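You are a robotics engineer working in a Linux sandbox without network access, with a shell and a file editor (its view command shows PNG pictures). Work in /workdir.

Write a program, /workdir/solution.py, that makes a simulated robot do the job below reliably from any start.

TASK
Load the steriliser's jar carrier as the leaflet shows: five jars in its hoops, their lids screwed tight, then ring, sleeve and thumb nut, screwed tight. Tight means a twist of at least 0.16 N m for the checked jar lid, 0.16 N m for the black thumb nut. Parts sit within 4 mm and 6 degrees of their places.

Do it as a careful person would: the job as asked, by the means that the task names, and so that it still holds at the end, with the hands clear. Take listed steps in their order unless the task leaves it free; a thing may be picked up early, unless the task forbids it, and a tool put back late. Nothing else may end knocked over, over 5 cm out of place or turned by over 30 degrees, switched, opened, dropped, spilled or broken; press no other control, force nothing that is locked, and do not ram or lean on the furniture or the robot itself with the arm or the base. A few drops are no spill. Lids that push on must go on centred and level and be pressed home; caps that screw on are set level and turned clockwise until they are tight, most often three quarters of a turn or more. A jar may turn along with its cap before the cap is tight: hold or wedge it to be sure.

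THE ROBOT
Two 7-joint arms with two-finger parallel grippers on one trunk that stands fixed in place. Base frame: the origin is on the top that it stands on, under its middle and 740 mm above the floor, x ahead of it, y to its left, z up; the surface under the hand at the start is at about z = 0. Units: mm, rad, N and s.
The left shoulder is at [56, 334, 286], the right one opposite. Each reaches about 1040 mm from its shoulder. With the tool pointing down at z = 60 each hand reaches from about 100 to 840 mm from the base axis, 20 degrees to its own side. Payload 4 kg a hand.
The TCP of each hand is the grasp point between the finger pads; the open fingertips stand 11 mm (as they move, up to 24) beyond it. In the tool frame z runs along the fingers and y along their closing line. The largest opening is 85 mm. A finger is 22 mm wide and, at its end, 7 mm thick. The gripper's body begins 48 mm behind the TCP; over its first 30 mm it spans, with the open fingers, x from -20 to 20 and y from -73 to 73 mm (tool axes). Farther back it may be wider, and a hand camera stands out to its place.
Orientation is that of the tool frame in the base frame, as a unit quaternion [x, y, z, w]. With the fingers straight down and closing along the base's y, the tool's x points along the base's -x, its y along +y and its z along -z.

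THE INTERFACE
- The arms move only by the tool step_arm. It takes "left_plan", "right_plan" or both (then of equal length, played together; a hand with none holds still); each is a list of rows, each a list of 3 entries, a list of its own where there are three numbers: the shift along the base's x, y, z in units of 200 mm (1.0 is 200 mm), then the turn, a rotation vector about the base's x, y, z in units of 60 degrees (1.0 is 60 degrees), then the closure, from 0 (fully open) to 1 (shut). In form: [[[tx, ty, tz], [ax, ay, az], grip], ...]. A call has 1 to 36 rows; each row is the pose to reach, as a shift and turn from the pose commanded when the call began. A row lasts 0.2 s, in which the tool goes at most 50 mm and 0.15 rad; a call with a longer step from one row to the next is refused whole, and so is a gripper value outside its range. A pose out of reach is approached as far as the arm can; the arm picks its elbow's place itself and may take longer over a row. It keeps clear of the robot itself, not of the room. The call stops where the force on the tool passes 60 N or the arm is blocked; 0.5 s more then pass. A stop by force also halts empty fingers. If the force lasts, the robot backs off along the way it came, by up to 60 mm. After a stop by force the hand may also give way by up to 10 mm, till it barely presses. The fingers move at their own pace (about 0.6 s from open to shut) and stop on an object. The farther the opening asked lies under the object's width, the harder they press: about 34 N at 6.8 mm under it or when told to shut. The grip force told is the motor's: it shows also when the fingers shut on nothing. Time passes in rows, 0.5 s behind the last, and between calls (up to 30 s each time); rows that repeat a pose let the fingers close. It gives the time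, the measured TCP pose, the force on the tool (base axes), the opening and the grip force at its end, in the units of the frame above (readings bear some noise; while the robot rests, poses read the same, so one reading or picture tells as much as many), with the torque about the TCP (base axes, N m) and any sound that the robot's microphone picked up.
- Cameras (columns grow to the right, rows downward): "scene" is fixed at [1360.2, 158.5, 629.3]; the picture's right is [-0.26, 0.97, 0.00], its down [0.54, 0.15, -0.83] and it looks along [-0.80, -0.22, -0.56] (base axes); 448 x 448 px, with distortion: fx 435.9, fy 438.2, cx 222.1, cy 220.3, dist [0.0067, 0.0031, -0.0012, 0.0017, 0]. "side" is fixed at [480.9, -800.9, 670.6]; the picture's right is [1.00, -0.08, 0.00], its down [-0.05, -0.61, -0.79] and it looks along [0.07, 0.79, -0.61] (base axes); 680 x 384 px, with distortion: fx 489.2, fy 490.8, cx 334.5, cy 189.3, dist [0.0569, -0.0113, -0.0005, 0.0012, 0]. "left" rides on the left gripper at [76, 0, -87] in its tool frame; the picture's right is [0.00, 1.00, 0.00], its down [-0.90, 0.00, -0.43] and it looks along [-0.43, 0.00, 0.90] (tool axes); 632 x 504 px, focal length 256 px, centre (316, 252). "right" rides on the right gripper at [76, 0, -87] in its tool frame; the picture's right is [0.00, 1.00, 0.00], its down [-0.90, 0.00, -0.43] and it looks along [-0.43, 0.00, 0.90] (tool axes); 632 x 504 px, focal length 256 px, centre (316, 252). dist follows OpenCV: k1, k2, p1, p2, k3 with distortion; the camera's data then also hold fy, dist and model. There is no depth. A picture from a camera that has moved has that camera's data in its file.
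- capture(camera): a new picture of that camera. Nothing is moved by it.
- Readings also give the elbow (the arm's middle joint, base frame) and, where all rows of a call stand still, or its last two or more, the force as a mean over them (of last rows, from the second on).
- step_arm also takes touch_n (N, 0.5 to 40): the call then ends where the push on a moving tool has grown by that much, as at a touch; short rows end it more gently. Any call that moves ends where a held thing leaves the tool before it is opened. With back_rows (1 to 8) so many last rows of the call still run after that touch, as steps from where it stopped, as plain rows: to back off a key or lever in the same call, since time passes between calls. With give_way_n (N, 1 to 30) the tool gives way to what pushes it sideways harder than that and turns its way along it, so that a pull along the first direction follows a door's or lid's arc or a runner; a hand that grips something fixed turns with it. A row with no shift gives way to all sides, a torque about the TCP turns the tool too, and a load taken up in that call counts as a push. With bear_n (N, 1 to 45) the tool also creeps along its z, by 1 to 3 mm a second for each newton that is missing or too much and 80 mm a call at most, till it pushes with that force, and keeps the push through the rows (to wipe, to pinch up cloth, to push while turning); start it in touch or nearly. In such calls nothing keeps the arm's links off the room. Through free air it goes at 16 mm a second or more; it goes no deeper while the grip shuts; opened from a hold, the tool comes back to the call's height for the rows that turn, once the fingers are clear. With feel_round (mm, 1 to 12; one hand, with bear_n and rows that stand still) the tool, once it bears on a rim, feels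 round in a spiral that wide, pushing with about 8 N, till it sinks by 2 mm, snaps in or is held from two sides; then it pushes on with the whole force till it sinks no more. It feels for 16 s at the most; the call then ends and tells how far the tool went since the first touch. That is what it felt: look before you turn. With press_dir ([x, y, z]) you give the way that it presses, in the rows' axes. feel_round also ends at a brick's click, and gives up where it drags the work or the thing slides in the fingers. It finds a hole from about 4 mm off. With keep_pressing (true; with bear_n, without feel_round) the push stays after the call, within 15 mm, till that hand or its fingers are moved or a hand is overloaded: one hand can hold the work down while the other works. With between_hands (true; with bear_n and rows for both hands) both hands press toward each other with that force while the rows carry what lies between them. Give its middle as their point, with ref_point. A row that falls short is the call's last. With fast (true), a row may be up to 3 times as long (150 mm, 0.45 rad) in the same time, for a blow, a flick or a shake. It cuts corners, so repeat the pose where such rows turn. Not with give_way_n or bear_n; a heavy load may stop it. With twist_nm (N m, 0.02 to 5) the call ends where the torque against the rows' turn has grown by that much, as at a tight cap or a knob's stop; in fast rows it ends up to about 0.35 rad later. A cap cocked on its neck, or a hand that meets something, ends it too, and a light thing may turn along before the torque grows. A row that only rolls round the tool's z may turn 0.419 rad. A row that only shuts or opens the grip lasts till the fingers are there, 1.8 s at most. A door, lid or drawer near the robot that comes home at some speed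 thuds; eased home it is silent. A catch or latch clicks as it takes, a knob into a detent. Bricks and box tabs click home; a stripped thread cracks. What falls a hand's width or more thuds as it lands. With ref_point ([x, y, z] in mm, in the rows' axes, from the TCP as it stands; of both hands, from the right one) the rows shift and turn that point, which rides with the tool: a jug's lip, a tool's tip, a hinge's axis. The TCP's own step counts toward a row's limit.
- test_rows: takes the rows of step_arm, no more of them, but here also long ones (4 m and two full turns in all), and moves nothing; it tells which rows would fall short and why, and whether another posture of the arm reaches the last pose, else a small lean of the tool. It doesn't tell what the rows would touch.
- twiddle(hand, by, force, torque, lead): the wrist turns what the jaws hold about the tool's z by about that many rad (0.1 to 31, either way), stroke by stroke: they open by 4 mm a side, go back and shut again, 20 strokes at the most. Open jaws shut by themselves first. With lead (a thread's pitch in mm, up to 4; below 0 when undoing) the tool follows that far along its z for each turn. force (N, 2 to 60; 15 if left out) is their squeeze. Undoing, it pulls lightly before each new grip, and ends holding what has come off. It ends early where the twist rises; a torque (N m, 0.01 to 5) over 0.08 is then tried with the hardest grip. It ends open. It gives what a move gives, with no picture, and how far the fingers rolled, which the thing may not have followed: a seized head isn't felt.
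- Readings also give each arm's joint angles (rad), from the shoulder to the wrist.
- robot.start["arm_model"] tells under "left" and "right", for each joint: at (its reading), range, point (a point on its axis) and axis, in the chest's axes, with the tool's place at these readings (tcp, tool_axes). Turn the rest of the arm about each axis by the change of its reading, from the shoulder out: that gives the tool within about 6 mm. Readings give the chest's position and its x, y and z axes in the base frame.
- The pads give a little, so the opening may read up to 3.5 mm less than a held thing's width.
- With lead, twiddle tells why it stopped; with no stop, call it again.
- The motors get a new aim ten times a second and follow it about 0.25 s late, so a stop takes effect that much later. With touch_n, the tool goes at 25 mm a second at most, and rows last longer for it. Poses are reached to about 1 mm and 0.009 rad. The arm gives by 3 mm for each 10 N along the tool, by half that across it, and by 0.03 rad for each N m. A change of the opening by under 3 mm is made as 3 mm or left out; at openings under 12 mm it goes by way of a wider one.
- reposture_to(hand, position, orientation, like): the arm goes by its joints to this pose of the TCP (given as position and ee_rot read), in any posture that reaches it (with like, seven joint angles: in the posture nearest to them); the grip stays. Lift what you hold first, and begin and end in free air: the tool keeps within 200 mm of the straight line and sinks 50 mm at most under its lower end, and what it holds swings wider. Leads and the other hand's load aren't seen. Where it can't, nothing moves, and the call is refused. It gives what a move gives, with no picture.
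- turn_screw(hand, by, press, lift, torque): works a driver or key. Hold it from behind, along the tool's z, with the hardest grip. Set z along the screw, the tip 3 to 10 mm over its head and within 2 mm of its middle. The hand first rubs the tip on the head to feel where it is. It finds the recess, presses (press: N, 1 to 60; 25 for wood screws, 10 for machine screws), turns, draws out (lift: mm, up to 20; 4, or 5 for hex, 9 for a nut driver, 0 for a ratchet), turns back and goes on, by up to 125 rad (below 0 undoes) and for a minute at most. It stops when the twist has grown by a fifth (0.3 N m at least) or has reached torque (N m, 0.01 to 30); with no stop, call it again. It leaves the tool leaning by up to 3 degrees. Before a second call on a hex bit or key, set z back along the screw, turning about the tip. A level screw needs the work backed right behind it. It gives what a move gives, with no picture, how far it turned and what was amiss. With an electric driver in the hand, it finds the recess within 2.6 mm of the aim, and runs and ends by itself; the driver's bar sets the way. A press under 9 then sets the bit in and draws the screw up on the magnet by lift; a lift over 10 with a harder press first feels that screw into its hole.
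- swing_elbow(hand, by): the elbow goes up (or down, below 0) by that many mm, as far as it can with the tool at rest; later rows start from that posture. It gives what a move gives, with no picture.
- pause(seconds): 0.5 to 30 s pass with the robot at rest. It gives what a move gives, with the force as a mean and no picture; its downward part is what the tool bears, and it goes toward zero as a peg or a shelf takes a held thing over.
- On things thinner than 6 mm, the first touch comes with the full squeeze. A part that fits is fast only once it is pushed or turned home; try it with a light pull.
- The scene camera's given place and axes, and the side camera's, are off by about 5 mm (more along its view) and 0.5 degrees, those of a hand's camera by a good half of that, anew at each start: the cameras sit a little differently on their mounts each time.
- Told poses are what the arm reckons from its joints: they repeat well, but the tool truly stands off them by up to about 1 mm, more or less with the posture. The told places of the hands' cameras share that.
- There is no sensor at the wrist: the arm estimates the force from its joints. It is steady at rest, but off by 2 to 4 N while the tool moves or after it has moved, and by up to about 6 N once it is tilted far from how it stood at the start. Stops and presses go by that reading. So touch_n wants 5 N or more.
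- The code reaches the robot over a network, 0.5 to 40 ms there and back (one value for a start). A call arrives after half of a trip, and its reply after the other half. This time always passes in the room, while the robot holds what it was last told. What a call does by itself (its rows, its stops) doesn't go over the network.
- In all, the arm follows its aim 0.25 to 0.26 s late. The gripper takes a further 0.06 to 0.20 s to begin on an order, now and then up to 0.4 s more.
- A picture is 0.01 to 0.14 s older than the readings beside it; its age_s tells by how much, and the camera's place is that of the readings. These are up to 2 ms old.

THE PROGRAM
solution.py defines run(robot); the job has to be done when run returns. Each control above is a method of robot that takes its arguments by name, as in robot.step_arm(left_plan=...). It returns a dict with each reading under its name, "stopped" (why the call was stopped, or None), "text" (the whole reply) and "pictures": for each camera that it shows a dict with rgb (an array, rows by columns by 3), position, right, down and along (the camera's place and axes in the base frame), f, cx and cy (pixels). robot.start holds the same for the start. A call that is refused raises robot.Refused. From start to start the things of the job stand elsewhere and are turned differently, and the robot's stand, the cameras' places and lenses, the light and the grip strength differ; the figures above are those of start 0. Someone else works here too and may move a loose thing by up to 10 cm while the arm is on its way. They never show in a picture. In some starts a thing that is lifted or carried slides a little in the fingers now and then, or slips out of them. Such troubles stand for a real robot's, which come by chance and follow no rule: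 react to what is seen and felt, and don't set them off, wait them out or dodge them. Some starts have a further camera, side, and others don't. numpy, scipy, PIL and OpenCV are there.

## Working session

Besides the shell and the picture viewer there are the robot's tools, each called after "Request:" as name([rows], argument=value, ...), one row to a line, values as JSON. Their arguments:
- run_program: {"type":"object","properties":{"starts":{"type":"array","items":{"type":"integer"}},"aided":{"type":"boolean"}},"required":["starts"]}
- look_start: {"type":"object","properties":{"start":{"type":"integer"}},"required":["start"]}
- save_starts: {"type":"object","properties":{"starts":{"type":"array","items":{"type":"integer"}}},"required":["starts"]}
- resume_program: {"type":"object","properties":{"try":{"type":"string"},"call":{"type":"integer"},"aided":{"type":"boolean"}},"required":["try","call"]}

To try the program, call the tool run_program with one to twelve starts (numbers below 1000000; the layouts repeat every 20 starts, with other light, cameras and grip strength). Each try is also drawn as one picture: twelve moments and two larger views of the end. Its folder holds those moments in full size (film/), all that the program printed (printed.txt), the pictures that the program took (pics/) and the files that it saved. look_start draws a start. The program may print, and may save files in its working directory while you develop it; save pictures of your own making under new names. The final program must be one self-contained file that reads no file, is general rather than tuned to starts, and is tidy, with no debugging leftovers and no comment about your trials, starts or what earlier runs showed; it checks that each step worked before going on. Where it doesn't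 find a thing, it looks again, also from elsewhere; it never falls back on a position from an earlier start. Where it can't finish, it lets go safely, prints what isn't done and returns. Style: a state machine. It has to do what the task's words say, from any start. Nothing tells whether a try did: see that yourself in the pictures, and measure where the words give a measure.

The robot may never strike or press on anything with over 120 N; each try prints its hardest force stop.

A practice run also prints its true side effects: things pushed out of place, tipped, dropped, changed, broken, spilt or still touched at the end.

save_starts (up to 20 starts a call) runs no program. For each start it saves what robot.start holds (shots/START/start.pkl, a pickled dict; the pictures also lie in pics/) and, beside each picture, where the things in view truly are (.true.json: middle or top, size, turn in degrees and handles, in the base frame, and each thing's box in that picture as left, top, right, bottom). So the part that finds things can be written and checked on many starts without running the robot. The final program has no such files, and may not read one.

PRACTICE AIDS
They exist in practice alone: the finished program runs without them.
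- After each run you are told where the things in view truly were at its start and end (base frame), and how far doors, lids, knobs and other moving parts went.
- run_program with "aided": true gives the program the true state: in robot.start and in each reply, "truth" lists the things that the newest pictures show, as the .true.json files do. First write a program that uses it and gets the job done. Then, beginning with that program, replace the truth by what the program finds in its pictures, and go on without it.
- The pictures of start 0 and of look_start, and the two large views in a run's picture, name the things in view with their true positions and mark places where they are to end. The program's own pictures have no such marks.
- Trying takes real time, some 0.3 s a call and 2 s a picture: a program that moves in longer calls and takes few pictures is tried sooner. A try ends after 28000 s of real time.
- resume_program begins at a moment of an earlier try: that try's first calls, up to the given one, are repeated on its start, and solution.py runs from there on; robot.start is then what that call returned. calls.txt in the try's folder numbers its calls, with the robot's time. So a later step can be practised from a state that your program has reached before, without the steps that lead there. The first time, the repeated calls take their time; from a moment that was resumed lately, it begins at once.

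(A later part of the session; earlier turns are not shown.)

```bash
cd /workdir; cat src/d_find.py
```

```text
# ---------------------------------------------------------------- the round parts, known by their outlines

NEAR, FAR, SIDE = range(3)
FINE, MEDIUM, COARSE = 0.7, 1.4, None


class Outline:
    """The edges of a round part.

    Each is given as (NEAR or FAR arc, or SIDE lines; height above the foot, or its span; radius; the end from
    which alone it shows, or 0; how light, redness and yellowness typically step outwards; how plain it is).
    """

    def __init__(self, look, density):
        rows, (size, height) = [], SIZES[look.split()[-1]]
        for arc, z, radius, end, *weights in EDGES[look]:
            low, high = z if arc == SIDE else (z, z)
            count = max(int((high - low if arc == SIDE else 3.2 * radius) * density / size), 4)
            for t in (np.arange(count) + 0.5) / count:
                level = low + (high - low) * t - height / 2
                if arc == SIDE:
                    rows += [(level, radius, 0, way, 0, 0, way * (high - low) / count, end, *weights)
                             for way in (-1, 1)]
                elif arc == NEAR:
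                    rows += [(level, radius, 0, 2 * t - 1, 0, 2 / count, 0, end, *weights)]
                else:
                    rows += [(level, radius, 2 * np.pi * t, 1 - 2 * t, 2 * np.pi / count, -2 / count, 0, end, *weights)]
        self.table = np.array(rows, np.float32).T
        self.weights = self.table[8:]

    def pieces(self, view, centres, axes):
        """Points and tangents in the camera's axes, for many poses at once."""
        level, radius, angle, by_limb, sweep, sweep_by_limb, rise, end = self.table[:8]
        place, frame = view.camera()
        centres, axes = ((centres - place) @ frame).astype(np.float32), (axes @ frame).astype(np.float32)
        above = -(centres * axes).sum(1, keepdims=True)
        facing = -centres - above * axes + np.float32(1e-3)
        away = np.linalg.norm(facing, axis=1, keepdims=True)
        facing /= away
        centres, axes, facing, beside = (a.T[..., None] for a in (centres, axes, facing, np.cross(axes, facing)))
        limb = np.arccos(np.minimum(radius / away, 1))
        angle = angle + by_limb * limb
        cos, sin = radius * np.cos(angle), radius * np.sin(angle)
        tangents = (cos * beside - sin * facing) * (sweep + sweep_by_limb * limb) + rise * axes * (limb > 0)
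        return centres + level * axes + cos * facing + sin * beside, tangents * ((above - level) * end >= 0)


EDGES = {
    "jar": [(NEAR, 66, 23.5, 0, 1.1, -.8, -.9, .6), (FAR, 66, 23.5, 1, 1.1, -1.1, -1.1, .8),
            (FAR, 66, 20.4, 1, -.5, .6, .7, .3), (FAR, 51.5, 23.5, 1, .8, -.4, -.3, .4),
            (NEAR, 44.2, 24.6, 0, 1.2, -1, -.4, .7), (NEAR, 3.5, 24.5, 0, -.4, .7, .4, .3),
            (NEAR, 2.5, 27, 0, 1, -.8, -.8, .8), (SIDE, (3, 51), 27.2, 0, .2, -.4, -.5, .5)],
    "lying jar": [(NEAR, 66, 23.4, 0, -.1, .4, .6, .4), (FAR, 66, 23.5, 1, .6, -.6, -.7, .7),
                  (NEAR, 52, 23.5, 0, -.5, .4, .4, .3), (NEAR, 44.2, 24.4, 0, .8, -.7, -.5, .5),
                  (NEAR, 4.5, 22.7, 0, .7, -.2, -.3, .4), (FAR, 4.5, 23, -1, .6, -.9, -.6, .4),
                  (NEAR, 1.5, 26.3, 0, .4, -.5, -.5, .3), (SIDE, (3, 51), 27.2, 0, .2, -.3, -.5, .7),
                  (SIDE, (6, 44), 24.7, 0, 0, .6, -.1, .3), (SIDE, (57, 66), 23.3, 0, -.7, .4, 0, .4)],
    "lid": [(NEAR, 10.4, 25.9, 1, 1.2, -1, -.5, .7), (FAR, 10.4, 25.9, 1, 1, -.4, -1.1, .6),
            (NEAR, .7, 26.2, 0, -.5, 1, -.6, .6), (SIDE, (0, 10.5), 26.5, 0, 0, .6, -.7, .3)],
    "sleeve": [(NEAR, 39.5, 4.4, 1, -1.2, .7, -.1, .8), (FAR, 39.5, 4.4, 1, -1.1, .7, 0, .7),
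               (NEAR, 40, 10, 0, 1, -.8, -.7, .7), (FAR, 40, 10.1, 1, .9, -.5, -.2, .7),
               (NEAR, 0, 9.7, 0, -.4, .7, .6, .5), (SIDE, (0, 40), 9.8, 0, -.1, .4, .4, .5)],
    "lying sleeve": [(NEAR, 40, 10, 0, -.9, .6, 0, .6), (FAR, 40, 10, 1, -.4, .5, .3, .3),
                     (NEAR, 0, 10, 0, .9, -.6, 0, .6), (FAR, 0, 10, -1, .4, -.5, -.3, .3),
                     (SIDE, (0, 40), 9.8, 0, .8, -.1, .3, .5)],
    "nut": [(NEAR, 17.2, 3.9, 1, -1.2, -.4, -.5, .8), (FAR, 17.2, 3.9, 1, -1.2, -.2, -.4, .7),
            (NEAR, 16.5, 15.2, 0, .3, -.7, -.7, .3), (FAR, 16, 15.2, 1, -.7, -.7, -.8, .6),
            (NEAR, 1.5, 15, 0, -.6, -.3, -.4, .3), (SIDE, (0, 17), 15.3, 0, -.7, -.5, -.6, .5)],
    "ring": [(NEAR, 22.3, 4, 1, -1.2, .3, .2, .8), (FAR, 22.3, 4, 1, -1.2, .3, .2, .8),
             (NEAR, 22, 11, 1, 1, -.6, -.5, .6), (FAR, 22, 11.3, 1, .8, -.8, -.8, .5),
             (NEAR, 3.3, 57.4, 1, -1.1, 1, 1, .7), (FAR, 3.3, 57.4, 1, -1, 1, 1, .7),
             (NEAR, 3.3, 74.2, 1, 1.1, -1.1, -1.1, .9), (FAR, 3.3, 74.2, 1, 1.1, -1.1, -1.1, .8)]}
OUTLINES = {(look, fine): Outline(look, 8 if fine else 2.2) for look in EDGES for fine in (False, True)}


def agreement(look, sights, centres, axes, scale=FINE):
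    """How well the pictures show a part's edges for each pose: about one where it is, zero elsewhere."""
    outline = OUTLINES[look, scale == FINE]
    total, usual = np.zeros(len(centres)), np.full(len(centres), 30.0)
    for view, seen in sights:
        pixels = view.project(centres)
        near = np.flatnonzero((np.abs(pixels / view.middle - 1) < 1.15).all(1))
        if len(near):
            found, length = view.along_edges(*outline.pieces(view, centres[near], axes[near]), scale, seen)
            total[near] += sum((edge * length) @ weight for edge, weight in zip(found, outline.weights))
            usual[near] += length @ (outline.weights ** 2).sum(0)
    return total / usual


def freedom(shifts=(), turns=()):
    """The ways in which a pose may vary, each as long as it is likely to."""
    return np.array([np.r_[shift, 0, 0, 0] for shift in shifts] + [np.r_[0, 0, 0, turn] for turn in turns])


def fit(thing, sights, ways, scale=FINE, rounds=12, count=120):
    """The pose near the thing's that agrees best with the pictures, and how well."""
    def poses(tries):
        change = tries @ ways
        return thing.centre + change[:, :3], Rotation.from_rotvec(change[:, 3:]).apply(thing.axis)

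    def score(tries):
        return agreement(thing.look, sights, *poses(tries), scale) - 0.002 * (tries ** 2).sum(1)

    best, value = climb(score, np.zeros(len(ways)), np.ones(len(ways)), rounds, count)
    centres, axes = poses(best[None])
    return Thing(thing.kind, centres[0], axes[0], thing.spin), value


def refit(thing, sights, ways):
    """Fits to blurred edges first and then to sharp ones."""
    rounds = 4 + len(ways)
    return fit(fit(thing, sights, ways, MEDIUM, rounds, 80)[0], sights, 0.45 * ways, FINE, rounds, 80)


def in_sight(view, thing, others):
    """Where the picture shows neither the gripper nor anything that stands in front of the thing."""
    lens = view.camera()[0]
    return view.beside([other for other in others if other is not thing
                        and norm(other.top - lens) < norm(thing.top - lens)])


# ---------------------------------------------------------------- straight edges: board, leaflet, spokes

def stitches(corners, weights, spacing):
    """Points and tangents along the lines from corner to corner, and how the edge there looks."""
    rows = []
    for a, b in zip(np.array(corners, float), np.array(corners[1:], float)):
        count = int(norm(b - a) / spacing) + 1
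        rows += [np.r_[a + (b - a) * (k + 0.5) / count, (b - a) / count, weights] for k in range(count)]
    return np.array(rows, np.float32).T


BOARD_EDGES = stitches([(*(BOARD_HALF - 1) * signs, BOARD_TOP) for signs in
                        ((-1, -1), (1, -1), (1, 1), (-1, 1), (-1, -1))], (-.3, -.1, -.55, .55), 22)
LEAFLET_EDGES = stitches([(-210, 38, 265), (-210, -95, 3), (210, -95, 3), (210, 38, 265)], (1, -1.1, -1.1, .8), 18)
SPOKE_EDGES = np.hstack([stitches([rot(k * FIFTH * UP) @ (x, 3.6 * side, 0) for x in (17, 54)[::-side]],
                                  (1, -1, -1, .7), 6) for k in range(5) for side in (-1, 1)])


def line_agreement(edges, sights, places, yaws, scale):
    """How well the pictures show these edges for each place and turn about the vertical."""
    turns = Rotation.from_rotvec(np.outer(yaws, UP)).as_matrix()
    total, usual = 0, 100
    for view, seen in sights:
        lens, frame = view.camera()
        local = (frame.T @ turns).astype(np.float32)
        points = local @ edges[:3] + ((places - lens) @ frame).astype(np.float32)[..., None]
        found, length = view.along_edges(*(a.transpose(1, 0, 2) for a in (points, local @ edges[3:6])), scale, seen)
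        total = total + sum((edge * length) @ weight for edge, weight in zip(found, edges[6:]))
        usual = usual + length @ (edges[6:] ** 2).sum(0)
    return total / np.sqrt(usual) / np.sqrt(len(sights))


def search_flat(edges, views, centre, yaws, alongs, acrosses):
    """The board or the leaflet: first the line it stands along, then its place on that line."""
    sights = [(view, view.clear) for view in views]

    def score(tries, scale=MEDIUM):
        at = complex(*centre[:2]) + (tries[:, 0] + 1j * tries[:, 1]) * np.exp(1j * tries[:, 2])
        return line_agreement(edges, sights, np.column_stack([at.real, at.imag, 0 * at.real]), tries[:, 2], scale)

    def better(start):
        tries = start + np.outer(alongs, (1, 0, 0))
        rough, _ = climb(score, tries[score(tries).argmax()], (8, 4, 0.02), 6, 64)
        return climb(lambda tries: score(tries, FINE), rough, (2, 1.5, 0.005), 6, 64)

    tries = np.stack(np.meshgrid([0.0], acrosses, yaws), -1).reshape(-1, 3)
    (along, side, yaw), value = max(map(better, peaks(tries * (1, 1, 300), score(tries), 20, 5) / (1, 1, 300)),
                                    key=lambda result: result[1])
    return Flat(*(centre + rot(yaw * UP) @ (along, side, 0))[:2], yaw), value


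def peaks(places, values, apart, count):
    """The best places, each at some distance from the better ones."""
    kept, values = [], values.copy()
    while len(kept) < count and values.max() > -np.inf:
        kept.append(places[values.argmax()])
        values[np.linalg.norm(places[:, :3] - kept[-1][:3], axis=1) < apart] = -np.inf
    return np.array(kept)


def find_furniture(world, views):
    """Finds the board under the carrier and the leaflet behind it."""
    board, sure = search_flat(BOARD_EDGES, views, world.carrier.centre, np.arange(0, np.pi, 0.015),
                              np.arange(-250, 251, 5.0), np.arange(-90, 91, 5.0))
    if heading(board.yaw + np.pi / 2) @ board.centre > 0:
        board.yaw -= np.pi
    leaflet, surer = search_flat(LEAFLET_EDGES, views, board.to_base((0, 330, 0)),
                                 board.yaw + np.arange(-0.5, 0.5, 0.018), np.arange(-300, 301, 5.0),
                                 np.arange(-100, 140, 4.0))
    if sure < 6.5 or surer < 11.5:
        raise Trouble("the board or the leaflet could not be made out")
    world.board, world.leaflet, world.pegs = board, leaflet, [board.to_base((320, 10, 0))]


def spokes_turn(ring, sights):
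    """The ring's turn about the vertical."""
    yaws = np.arange(0, FIFTH, 0.01)
    places = np.tile(ring.foot + UP * RING_THICKNESS, (len(yaws), 1))
    return float(yaws[line_agreement(SPOKE_EDGES, sights, places, yaws, FINE).argmax()])


# ---------------------------------------------------------------- looking for parts

AXES = np.eye(3)


def astride(world, kind, places):
    """Centres and axes of a flat part that leans from the table on the board's edge."""
    radius, height = SIZES[kind]
    local = world.board.to_local(places)[:, :2]
    beyond = np.abs(local) - BOARD_HALF
    out = np.maximum(beyond, 0) + 1e-3 * (beyond == beyond.max(1, keepdims=True))
    away = np.linalg.norm(out, axis=1)
    out = np.pad(np.sign(local) * out / away[:, None], ((0, 0), (0, 1))) @ rot(world.board.yaw * UP).T
    tilt = np.full(len(places), 0.4)
    for _ in range(4):
        tilt = np.arctan2(BOARD_TOP, away - height / 2 * np.sin(tilt) + radius * np.cos(tilt))
    sin, cos = np.sin(tilt)[:, None], np.cos(tilt)[:, None]
    return places * (1, 1, 0) + UP * (radius * sin + height / 2 * cos), UP * cos + out * sin


def resting_poses(world, look, places):
    """Centres and axes that a part may have at these places."""
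    kind = look.split()[-1]
    radius, height = SIZES[kind]
    inside = -box_distance(world.board.to_local(places)[:, :2], BOARD_HALF)
    floor = places + np.outer(inside > 0, UP * BOARD_TOP)
    if look != kind:
        axes = np.array([heading(a) for a in np.arange(0, np.pi * (2 if kind == "jar" else 1), np.pi / 9)])
        return np.repeat(floor + UP * radius, len(axes), axis=0), np.tile(axes, (len(places), 1))
    poses = [(floor + UP * height / 2, np.tile(UP, (len(places), 1)))]
    if kind in ("lid", "nut"):
        poses.append(astride(world, kind, places[(inside < 2) & (inside > -radius)]))
    return tuple(np.vstack(column) for column in zip(*poses))


def at_rest(world, thing, sights):
    """The best fit among the poses near the thing's in which it would plainly rest, and how well it fits."""
    inside, results = world.within_board(thing.centre), []
    for floor in {BOARD_TOP * (inside > margin) for margin in (-4, 4)}:
        if thing.look != thing.kind:
            lying = Thing(thing.kind, at_height(thing.centre, floor + thing.radius), at_height(thing.axis, 0))
            results.append(refit(lying, sights, freedom(AXES[:2] * 1.5, [UP * 0.03])))
        else:
            level = Thing(thing.kind, at_height(thing.centre, floor + thing.height / 2))
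            results.append(refit(level, sights, freedom(AXES[:2] * 2.5)))
    if thing.kind == "lid" and -thing.radius < inside < 3:
        def poses(tries):
            return astride(world, thing.kind, np.pad(tries, ((0, 0), (0, 1))))

        best, value = climb(lambda tries: agreement(thing.look, sights, *poses(tries)), thing.centre[:2], (2, 2), 7, 64)
        results.append((Thing(thing.kind, *(column[0] for column in poses(best[None]))), value))
    return max(results, key=lambda result: result[1])


def sights_of(thing, views, others):
    """The nearest views that show the thing, each with what of it is not hidden."""
    views = sorted((view for view in views if view.shows(thing.centre)),
                   key=lambda view: norm(view.camera()[0] - thing.centre))
    return [(view, in_sight(view, thing, others)) for view in views[:5]]


def settle(world, thing, views, others):
    """Fits a loose part to the views, and tells how well it fits."""
    sights, give = sights_of(thing, views, others), 0.07 if thing.kind in ("lid", "nut") else 0.02
    if not sights:
        return thing, 0.0
    if thing.look != thing.kind:
        ways = freedom(AXES * vec(3, 3, 1), [UP * 0.12])
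    else:
        ways = freedom(AXES * vec(2.5, 2.5, 1.5), AXES[:2] * give)
    thing, _ = fit(thing, sights, ways, COARSE, 7, 80)
    thing, value = refit(thing, sights, freedom(AXES * 1.3, np.array(across(thing.axis)) * 1.3 * give))
    resting, resting_value = at_rest(world, thing, sights)
    if resting_value > (0.96 if thing.kind == "nut" and thing.tilt > 0.2 else 0.76) * value:
        thing, value = resting, resting_value
    if thing.kind == "ring":
        thing.spin = spokes_turn(thing, sights)
    return thing, value


def candidates(world, look, views, count, others, places):
    """Fits of parts that look like this at the likeliest of the places, each with how well it fits."""
    kind = look.split()[-1]
    centres, axes = resting_poses(world, look, places)
    sights = [(view, view.clear) for view in views]
    values = np.concatenate([agreement(look, sights, centres[i:i + 4000], axes[i:i + 4000], COARSE)
                             for i in range(0, len(centres), 4000)])
    guesses = [Thing(kind, pose[:3], pose[3:])
               for pose in peaks(np.hstack([centres, axes]), values, 0.8 * SIZES[kind][0] + 6, count)]
    if look == "lying jar":
        guesses += [Thing(kind, guess.centre + shift * guess.axis, -guess.axis) for guess in guesses
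                    for shift in (-6, 6)]
    return [settle(world, guess, views, others) for guess in guesses]


def free_places(world, kind, step, others, around, reach):
    """A grid of places on and beside the board, or round a place, that nothing else takes up."""
    half = (540, 290) if around is None else (reach, reach)
    places = np.stack(np.meshgrid(*(np.arange(-h, h, step) for h in half), [0.0]), -1).reshape(-1, 3)
    places = world.board.to_base(places + (0, 20, 0)) if around is None else places + at_height(around, 0)
    free = (world.leaflet_distance(places + UP * 10) > 0) & (places[:, 0] > 40)
    for centre, radius in [(world.carrier.centre, PLATE_RADIUS)] + [(t.centre, t.radius) for t in others]:
        free &= np.linalg.norm(places[:, :2] - centre[:2], axis=1) > radius + 0.5 * min(SIZES[kind])
    return places[free]


def search_parts(world, kind, views, count, others, around=None, reach=0):
    """Up to count loose parts of a kind, the surest first."""
    fits, kept = [], []
    for look, coarser, least in (kind, 1.0, 0.52), ("lying " + kind, 1.4, 0.66 if around is None else 0.58):
        places = free_places(world, kind, coarser * (3 if SIZES[kind][0] < 20 else 4), others, around, reach)
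        if look in EDGES and len(places) and sum(margin > 0.3 for _, margin in fits) < count:
            found = candidates(world, look, views, count + (3 if around is None else 1), others, places)
            fits = [(thing, value - least) for thing, value in found] + fits
    for thing, margin in sorted(fits, key=lambda result: -result[1]):
        if margin > 0 and all(gap(thing.centre, other.centre) > 1.3 * other.radius for other in kept):
            thing.value=margin
            kept.append(thing)
    return kept[:count]


def measure_fitted(world, thing, views):
    """Fits a part that sits in the carrier to the views, and tells how well it fits."""
    sights = sights_of(thing, views, [other for other in world.fitted()
                                      if other.kind != "ring" and gap(other.centre, thing.centre) > 12])
    if not sights:
        return thing, 0.0
    level = Thing(thing.kind, thing.centre, UP, thing.spin)
    found, value = refit(level, sights, freedom(AXES * vec(1.6, 1.6, 1.2)))
    if thing.kind == "ring":
        found.spin = spokes_turn(found, sights)
    return found, value


def measure_held(thing, view, R):
    """Fits a thing between the pads, where it can only slide and pivot, and tells how well it fits."""
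    ways = freedom([2 * R[:, 0], 0.3 * R[:, 1], 2.5 * R[:, 2]], [0.05 * R[:, 1]])
    sights = [(view, view.clear)]
    found, value = refit(fit(thing, sights, 1.5 * ways, COARSE, 8, 80)[0], sights, ways)
    near, near_value = refit(thing, sights, 0.3 * ways)
    if near_value > 0.85 * value:
        found, value = near, near_value
    if thing.kind == "ring":
        found.spin = spokes_turn(found, sights)
    return found, value


# ---------------------------------------------------------------- keeping the picture of the table up to date

def rings_on_post(world, views):
    """The likeliest places of a carrier whose plate the ring hides, by that ring."""
    ring = world.in_slot("ring", 0)
    places = ring.centre + np.stack(np.meshgrid(*[np.arange(-140, 141, 4.0)] * 2, [0.0]), -1).reshape(-1, 3)
    values = agreement("ring", [(view, view.clear) for view in views], places, np.tile(UP, (len(places), 1)), COARSE)
    for place in peaks(places, values, 20, 2):
        found, value = measure_fitted(world, Thing("ring", place), views)
        yield Flat(*found.centre[:2], found.spin - world.ring_turn(ring)), 20 * value


def hole_matches(world, views, hiding=()):
    """The carrier as each view shows it near where it is believed to be, and how surely."""
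    matches = [match_holes(view, world.carrier, 6, 0.06, world.fitted() + list(hiding))[:2] for view in views]
    return [flat for flat, _ in matches], vec(*(sureness for _, sureness in matches))


def carrier_shows(world, views, hiding=()):
    """Whether the carrier is seen where it is believed to be, by its holes or by the uppermost parts in it."""
    if hole_matches(world, views, hiding)[1].max() > 11:
        return True
    parts = world.of("ring", True) or [world.in_slot("lid", jar.slot) or jar for jar in world.of("jar", True)]
    fits = [(part, *measure_fitted(world, part, views)) for part in parts]
    values = [value * (gap(found.centre, part.centre) < 6) for part, found, value in fits if value]
    return bool(values) and np.mean(values) > 0.28


def locate_carrier(world, views, hiding=()):
    """Finds the carrier anywhere on the table."""
    if world.of("ring", True):
        guesses = list(rings_on_post(world, views))
    else:
        guesses = [guess for view in views for guess in carriers_in(view, vec(480, -30, 0), 320)]
    believed, tried = world.carrier, []
    for carrier, _ in sorted(guesses, key=lambda guess: -guess[1]):
        if len(tried) < 4 and all(gap(carrier.centre, other.centre) > 5 for other, _ in tried):
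            world.move_carrier(carrier)
            sureness = (hole_matches(world, views, hiding)[1] ** 2).sum()
            tried.append((carrier, sureness * carrier_shows(world, views, hiding)))
            world.move_carrier(believed or carrier)
    carrier, sureness = max(tried, key=lambda result: result[1])
    if not sureness:
        world.carrier = believed
        raise Trouble("the carrier is not found")
    world.move_carrier(carrier)


def track_carrier(world, views):
    """Measures the carrier where it is believed to be."""
    if not carrier_shows(world, views):
        raise Trouble("the carrier is no longer where it was")
    flats, sureness = hole_matches(world, views)
    places, weights = [(*flat.centre[:2], flat.yaw) for flat in flats], list(np.maximum(sureness - 4.5, 0))
    for ring in world.of("ring", True):
        places.append((*measure_fitted(world, ring, views)[0].centre[:2], world.carrier.yaw))
        weights.append(8)
    if sum(weights) > 1:
        world.move_carrier(Flat(*np.average(places, 0, weights)))


def note(world, kind, slot, found):
    """Notes what was found in a slot, or with None that it is empty."""
    thing = world.in_slot(kind, slot)
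    if thing is not None and found is not None:
        thing.adopt(found)
    elif thing is not None:
        world.things.remove(thing)
    elif found is not None:
        found.slot = slot
        world.things.append(found)


def read_carrier(world, views):
    """Measures the parts in the carrier, and notes any that has got into its slot or out of it unawares."""
    for slot in range(0 if world.of("ring", True) else COUNTS["jar"]):
        (jar, as_jar), (lid, as_lid) = (measure_fitted(world, world.in_slot(kind, slot) or world.seat(kind, slot),
                                                       views) for kind in ("jar", "lid"))
        if as_lid > max(0.42, as_jar + 0.1):
            note(world, "lid", slot, lid)
            note(world, "jar", slot, Thing("jar", at_height(lid.centre, SEATS["jar"] + jar.height / 2)))
        elif as_jar > max(0.45, as_lid + 0.1) or 0 < as_jar < 0.2 and as_lid < 0.3:
            note(world, "lid", slot, None)
            note(world, "jar", slot, jar if as_jar > 0.45 else None)
    for kind, below in ("ring", "lid"), ("sleeve", "ring"), ("nut", "sleeve"):
        thing = world.in_slot(kind, 0)
        if not world.free_slots(below) and (thing is None and not world.of(kind) or kind == "ring" and thing):
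            found, value = measure_fitted(world, thing or world.seat(kind, 0), views)
            if value > 0.27 and gap(found.centre, world.carrier.centre) < 3.5:
                note(world, kind, 0, found)


def find_parts(world, views):
    """Finds the parts that are not yet in the carrier."""
    known = world.fitted()
    for kind in "ring", "jar", "lid", "nut", "sleeve":
        if world.free_slots(kind):
            known += search_parts(world, kind, views, len(world.free_slots(kind)), known)
    world.things = known
```

```bash
cd /workdir; cat src/e_plan.py
```

```text
# ---------------------------------------------------------------- planning how a part is taken and carried

# Height of the grip above the part's foot, how far the fingertips pass that, and the opening on the way in.
GRIPS = {"jar": (46, 8, 75), "lid": (6, 4, 66), "ring": (18, 4, 45), "sleeve": (26, 4, 40), "nut": (9, 4, 50)}
STROKE = 1.2
CLEARANCE = 7.0
RAISES = 17, 70, 240
# How steeply the hand that holds a jar comes down and how far the hand on its lid leans away, the handiest first.
SLANTS = np.radians([(14, 0), (20, 0), (25, 0), (30, 0), (30, 10), (35, 10), (35, 0), (35, 20), (40, 10), (40, 20),
                     (40, 0), (45, 20), (45, 10), (50, 20), (50, 10)])
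CLAMP_OPENING, CLAMP_RETREAT = 63.0, 100.0


def grasp_pose(world, thing, R):
    """The tool's pose, with these axes, in which the pads lie on the thing; None where there is no room."""
    level, overlap, opening = GRIPS[thing.kind]
    lean = -float(R[:, 0] @ thing.axis)
    corner = np.clip(25 * lean, -7, 7) if thing.flat else 0
    if not thing.flat:
        level += (thing.height / 2 - level) * abs(lean)
    p = thing.foot + level * thing.axis - R @ (corner, 0, fingertip(thing.grip_width) - overlap)
    for lift in np.arange(0, 3.1, 0.5):
        pose = p + lift * (thing.axis if thing.flat else UP), R
        if min(room(world, [pose], opening)[0], room(world, [pose], thing.grip_width, [thing])[0]) > 1.4:
            return pose
    return None


def room(world, poses, opening, skip=()):
    """The gripper's distance from the nearest thing in each pose."""
    hand = hand_spheres(opening)
    points = np.array([p + hand[:, :3] @ R.T for p, R in poses])
    return (world.distance(points, skip) - hand[:, 3]).min(1)


def looking_poses(pose, side):
    """Two poses on the way to a grasp from which the thing is measured."""
    p, R = pose
    return [(p - 110 * R[:, 2] + 45 * side * R[:, 1], R), (p - 55 * R[:, 2], R)]


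def turned(pose, angle, about):
    """A tool pose turned about the vertical through a place."""
    return about + rot(angle * UP) @ (pose[0] - about), rot(angle * UP) @ pose[1]


def thinned(poses, shift=28.0, turn=0.14):
    """Evenly paced poses along the same path, which start and end slowly."""
    dense = [p for a, b in zip(poses, poses[1:]) for p in between(a, b, steps_between(a, b, shift / 7, turn / 7))]
    kept = [poses[0]]
    for i, (pose, after) in enumerate(zip(dense, dense[1:])):
        ease = min(1, 0.35 + min(i, len(dense) - i) / 20)
        if steps_between(kept[-1], after, shift * ease, turn) > 1:
            kept.append(pose)
    return kept[1:] + [poses[-1]]


class Carry:
    """The ways of taking a held thing to a goal, just above what lies between, so that a slip does no harm."""

    def __init__(self, hand, load, goal):
        self.hand, self.world, self.load, self.goal = hand, hand.world, load, goal
        self.reach = load.radius if load.look == load.kind else math.hypot(load.radius, load.height / 2)
        self.way = None

    def endings(self, start, held):
        """Turns about the vertical, the best first, each with the poses that set the thing down."""
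        goal, kind, thing = self.goal, self.goal.kind, held.moved(start[1], start[0])
        righting = swing(thing.axis, UP if goal.tilt < 0.1 else at_height(thing.axis, 0))
        if goal.tilt > 0.1:
            turns = wrap(bearing(goal.axis) - bearing(thing.axis)) + np.pi * np.arange(-1, 2)
        elif kind == "ring" and goal.fitted:
            turns = (goal.spin - thing.spin) % FIFTH + FIFTH * np.arange(-4, 4)
        else:
            turns = np.radians(np.arange(-240, 241, 15))
        skip = [self.load, "floor"] + [t for t in self.world.fitted() if kind == "lid" and t.slot == goal.slot]
        skip += ["carrier"] * (goal.fitted and ENTRIES[kind] == POST_TOP)
        options = []
        for turn in turns:
            R = rot(turn * UP) @ righting @ start[1]
            poses = [(goal.centre - R @ held.centre, R)]
            if goal.fitted and kind in SCREWED_DOWN:
                poses += [turned(poses[0], angle, goal.centre) for angle in (-STROKE / 2, -STROKE)]
            poses.append((poses[-1][0] - RETREAT * R[:, 2], poses[-1][1]))
            free = room(self.world, poses, goal.grip_width + 10, skip).min()
            if free > 2 and room(self.world, poses[:1], goal.grip_width, [self.load] + skip[2:])[0] > -1:
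                options.append((0.4 * abs(turn) + 0.4 * max(12 - free, 0), turn, righting, poses))
        return [option[1:] for option in sorted(options, key=lambda option: option[0])]

    def path(self, start, held, turn, righting):
        """Poses from the start to just above the goal, and by how much the hand's size made them higher."""
        world, shell = self.world, held.shell()
        if self.way is None:
            self.way = world.low_way(start[0] + start[1] @ held.centre, self.goal.centre,
                                     max(self.reach, held.grip_width / 2 + 14) + 6, [self.load],
                                     self.hand.chain.shoulder)
        along = np.r_[0, np.linalg.norm(np.diff(self.way, axis=0), axis=1).cumsum()]
        share = np.linspace(0, 1, int(max(along[-1] / 10, (abs(turn) + norm(rotvec(righting))) / 0.07)) + 2)
        axes = [rot(turn * k * UP) @ rot(rotvec(righting) * k) @ start[1] for k in np.clip(share * 1.15, 0, 1)]
        places = np.column_stack([np.interp(share * along[-1], along, w) for w in (*self.way.T, 0 * along)])
        ground = world.relief(places, self.reach + 6, [self.load])
        ground += np.where(ground > BOARD_TOP, 3, 0)
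        places -= [R @ held.centre for R in axes]
        lowest = places[:, 2] = ground + CLEARANCE - [(shell @ R[2]).min() for R in axes]
        for _ in range(30):
            tight = room(world, list(zip(places, axes)), held.grip_width, [self.load]) < 4
            if not tight.any():
                break
            places[tight, 2] += 8
        raised = (places[:, 2] - lowest).max()
        apart = np.abs(share[:, None] - share) * max(along[-1], 40)
        places[:, 2] = (places[:, 2] - 2.5 * np.maximum(apart - 10, 0)).max(1)
        return thinned([start, (at_height(start[0], places[0, 2]), start[1]), *zip(places, axes)]), raised

    def options(self, start, held, most_raised, count):
        """Paths that end within the arm's reach, each with the poses that follow it."""
        for turn, righting, ending in self.endings(start, held):
            if self.hand.posture_for(ending)[0] is None:
                continue
            path, raised = self.path(start, held, turn, righting)
            if raised <= most_raised:
                yield path, ending
            count -= 1
            if not count:
                return

    def posture(self, grasp, side, most_raised):
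        """The posture at the first look from which the whole transfer can be made, or None."""
        for path, ending in self.options(grasp, self.load.held_from(grasp), most_raised, 4):
            posture = self.hand.posture_for(looking_poses(grasp, side) + [grasp] + path[1::2] + ending)[0]
            if posture is not None:
                return posture
        return None


class Transfer:
    """One part's way from where it is to a goal: its slot in the carrier, or a free place on the board."""

    def __init__(self, hand, thing, goal, pose, side, posture):
        self.hand, self.thing, self.goal, self.pose, self.side, self.posture = hand, thing, goal, pose, side, posture


class Clamp:
    """How two hands share a closed jar: one holds it from the side, just above its hoop, the other turns the lid.

    The fingers of both lie in the same two planes, so each takes the jar with the edge of its pads alone,
    and the steeper the holder comes down, the less the other may turn to either side.
    """

    def __init__(self, holder, way, slant, rolls):
        self.holder, self.turner, self.way, (self.rise, lean) = holder, holder.other, heading(way), slant
        self.axes = tool(way + np.pi, np.pi / 2 - self.rise) @ rot(rolls[0] * UP), tool(way, lean) @ rot(rolls[1] * UP)
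        self.sweep = min(0.3, (0.215 + 0.18 * lean) / self.rise - 0.2)
        self.side = self.postures = None

    def crossing(self, lid):
        """How far the holder's wrist is on the other arm's side of the robot."""
        return -self.holding(lid, self.holder.chain.hand + CLAMP_RETREAT)[0][1] * np.sign(self.holder.chain.shoulder[1])

    def holding(self, lid, back=0.0):
        R = self.axes[0]
        corner = at_height(lid.centre, HOOP_TOP + 2.5) + (22 * math.sin(self.rise) - 5) * self.way
        return corner + 11 * np.sign(R[2, 0]) * R[:, 0] - (fingertip(2 * SIZES["jar"][0]) + back) * R[:, 2], R

    def turning(self, lid, angle=0.0, back=0.0):
        R = self.axes[1]
        tips = at_height(lid.centre, SCREWED_DOWN["lid"] + 4) - 5.5 * np.sign(R[:, 0] @ self.way) * R[:, 0]
        return turned((tips - (fingertip(lid.grip_width) + back) * R[:, 2], R), angle, lid.centre)

    def cost(self, lid):
        """Finds the postures from which both arms come in, and tells how awkward that is."""
        world, hands = self.holder.world, (self.holder, self.turner)
        skip = [lid, world.in_slot("jar", lid.slot)]
        held = [self.holding(lid, back) for back in np.linspace(CLAMP_RETREAT, 0, 5)]
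        turns = [self.turning(lid, 0, back) for back in np.linspace(CLAMP_RETREAT, 25, 4)]
        turns += [self.turning(lid, angle) for angle in (self.sweep, 0, -self.sweep)]
        if room(world, held, CLAMP_OPENING, skip).min() < 1.5:
            return math.inf
        self.side = max((1, -1), key=lambda side: room(world, looking_poses(turns[-2], side), CLAMP_OPENING).min())
        turns = looking_poses(turns[-2], self.side) + turns
        body = hand_spheres(CLAMP_OPENING)
        body = body[body[:, 3] > 0]
        bodies = [(p + body[:, :3] @ R.T, body[:, 3]) for p, R in (held[-1], turns[-1], turns[-2], turns[-3])]
        free = min(room(world, held, CLAMP_OPENING, skip + ["carrier"]).min(),
                   room(world, turns, CLAMP_OPENING, skip).min(), *(apart(*bodies[0], *b) - 4 for b in bodies[1:]))
        if free < 2.5:
            return math.inf
        self.postures, costs = zip(*(hand.posture_for(poses, hand.parked)
                                     for hand, poses in zip(hands, (held[::2], turns[:2] + turns[-3:]))))
        if sum(costs) == math.inf or self.turner.link_room(self.postures[1][None], self.postures[0])[0] < 8:
            return math.inf
        arms = [hand.spheres(hand.chain.refine(q, *pose, 20)[0], CLAMP_OPENING)
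                for hand, q, pose in zip(hands, self.postures, (held[-1], turns[-2]))]
        if min(apart(a[2][0], a[3], b[i][0], b[i + 1]) for a, b in (arms, arms[::-1]) for i in (0, 2)) < 30:
            return math.inf
        return sum(costs) + 1.5 * max(8 - free, 0)


def apart(centres, radii, other_centres, other_radii):
    """The least distance between two sets of spheres."""
    return (np.linalg.norm(centres[:, None] - other_centres, axis=-1) - radii[:, None] - other_radii).min()


class Planner:
    """Chooses hand, grasp and path. What cannot be fitted straight from above is first stood on the board."""

    def __init__(self, rig):
        self.rig, self.world = rig, rig.world
        self.random, self.variety = np.random.default_rng(0), 0.0
        self.effort = 0

    def plan(self, things):
        """The transfer to be made next with one of these things, or None; awkward ones are tried last."""
        things = sorted(things, key=lambda thing: gap(thing.centre, self.world.carrier.centre))
        for self.effort in range(len(RAISES)):
            for planner in self.fitting, self.standing, self.laying:
                for thing in things:
                    transfer = planner(thing)
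                    if not transfer and thing.look == "lying sleeve":
                        thing.axis = -thing.axis
                        transfer = planner(thing)
                    if transfer:
                        return transfer
        return None

    def clamp(self, lid):
        """The handiest way of holding a jar while its lid is turned, or None."""
        ways = bearing(lid.centre - self.world.carrier.centre) + np.radians(np.arange(-50, 51, 5))
        for crossed, slant in itertools.product((False, True), SLANTS):
            clamps = [Clamp(hand, way, slant, rolls) for hand in self.rig.hands for way in ways
                      for rolls in itertools.product((0, np.pi), repeat=2)]
            clamps = [clamp for clamp in clamps if (clamp.crossing(lid) > 110) == crossed]
            costs = [clamp.cost(lid) + self.variety * self.random.random() for clamp in clamps]
            if min(costs, default=math.inf) < math.inf:
                return clamps[int(np.argmin(costs))]
        return None

    def hands_for(self, thing):
        """The hands that may take a thing, the nearer first."""
        near, far = sorted(self.rig.hands, key=lambda hand: gap(hand.chain.shoulder, thing.centre))
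        farther = gap(far.chain.shoulder, thing.centre) - gap(near.chain.shoulder, thing.centre)
        return [near, far] if farther < 230 or self.effort else [near]

    def fitting(self, thing):
        if thing.tilt > 0.07:
            return None
        goals = [self.world.seat(thing.kind, slot) for slot in self.world.free_slots(thing.kind)]
        first = self.world.leaflet.centre if thing.kind == "jar" else self.hands_for(thing)[0].chain.shoulder
        return self.transfer(thing, [0], sorted(goals, key=lambda goal: gap(goal.centre, first)), None)

    def standing(self, thing):
        goals = [Thing(thing.kind, spot + UP * thing.height / 2) for spot in self.spots(thing)]
        leans = [0, 15, 30, 45, 60] if thing.look == thing.kind else [45, 60, 72][:2 + self.effort]
        return self.transfer(thing, leans, goals, self.fitting)

    def laying(self, thing):
        """A lying thing that cannot be stood up where it is is first laid somewhere handier."""
        if thing.look == thing.kind:
            return None
        shoulder = self.hands_for(thing)[0].chain.shoulder
        goals = [Thing(thing.kind, spot + UP * thing.radius, way * np.cross(UP, spot - shoulder))
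                 for spot in self.spots(thing) for way in (1, -1)]
        return self.transfer(thing, [90, 105, 120, 135], goals, self.standing)

    def leads_on(self, thing, goal, planner):
        """Whether the next transfer could be planned with the thing at this goal."""
        present = Thing(thing.kind, thing.centre, thing.axis, thing.spin)
        thing.adopt(goal)
        try:
            return planner(thing) is not None
        finally:
            thing.adopt(present)

    def spots(self, thing):
        """Free places on the board: the handiest for one arm, then the handiest for both."""
        world = self.world
        local = np.stack(np.meshgrid(*(np.arange(-h, h, 10.0) for h in BOARD_HALF), [BOARD_TOP]), -1).reshape(-1, 3)
        places, inside = world.board.to_base(local), -box_distance(local[:, :2], BOARD_HALF)
        size = thing.radius if thing.look == thing.kind else thing.height / 2 + 10
        free = np.min([world.distance(places + UP * z, [thing, "floor"]) for z in (5, 40)], axis=0) - size
        cost = (np.linalg.norm(places - thing.centre, axis=1) + 5 * np.maximum(55 - free, 0)
                + 5 * np.maximum(size + 40 - inside, 0) + 2 * np.maximum(130 - world.leaflet_distance(places), 0))
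        cost[(free < 14) | (inside < size + 8)] = np.inf
        reaches = [np.linalg.norm(places[:, :2] - hand.chain.shoulder[:2], axis=1) for hand in self.rig.hands]
        strain = [4 * np.maximum(np.maximum(400 - reach, reach - 640), 0) for reach in reaches]
        return [*peaks(places, -cost - np.minimum(*strain), 70, 3), *peaks(places, -cost - np.maximum(*strain), 70, 3)]

    def grasps(self, hand, thing, lean):
        """Grasps of the thing that the hand can reach, the best first."""
        if thing.tilt < 0.07:
            yaws = np.radians(np.arange(0, 360, 15))
        else:
            yaws = bearing(thing.axis) + np.radians([0, 180, 15, -15, 165, 195] + [35, -35, 145, 215] * thing.flat)
        found, opening = [], GRIPS[thing.kind][2]
        for yaw, pitch in itertools.product(yaws, {lean, -lean}):
            R = swing(UP, thing.axis) @ tool(yaw, math.radians(pitch))
            seen_from_above = angle_between(R @ (LENS - 55 * UP), UP) < (0.9 if self.effort < 2 else 1.2)
            pose = grasp_pose(self.world, thing, R) if R[2, 2] < -0.3 and seen_from_above else None
            if pose is None or not len(hand.chain.postures(*pose)):
                continue
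            for side in 1, -1:
                poses = looking_poses(pose, side)
                cost = hand.posture_for(poses + [pose])[1] if room(self.world, poses, opening).min() > 8 else math.inf
                if cost < math.inf:
                    free = room(self.world, [pose], opening, [thing, "floor"])[0]
                    cost += self.variety * self.random.random()
                    found.append((cost + 0.4 * max(14 - free, 0) + 6 * abs(R[2, 1]), pose, side))
                    break
        return [grasp[1:] for grasp in sorted(found, key=lambda grasp: grasp[0])]

    def transfer(self, thing, leans, goals, next_planner):
        """The first workable transfer, with the least lean of the hand against the thing's axis."""
        hands, dead_ends = self.hands_for(thing), []
        carries = [Carry(hand, thing, goal) for hand in hands for goal in goals]
        for lean in leans:
            for hand in hands:
                grasps = self.grasps(hand, thing, lean)
                for carry in (carry for carry in carries if carry.hand is hand and carry.goal not in dead_ends):
                    for pose, side in grasps[:3] + grasps[3::4]:
                        posture = carry.posture(pose, side, RAISES[self.effort])
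                        if posture is None:
                            continue
                        if next_planner is None or self.leads_on(thing, carry.goal, next_planner):
                            return Transfer(hand, thing, carry.goal, pose, side, posture)
                        dead_ends.append(carry.goal)
                        break
        return None
```

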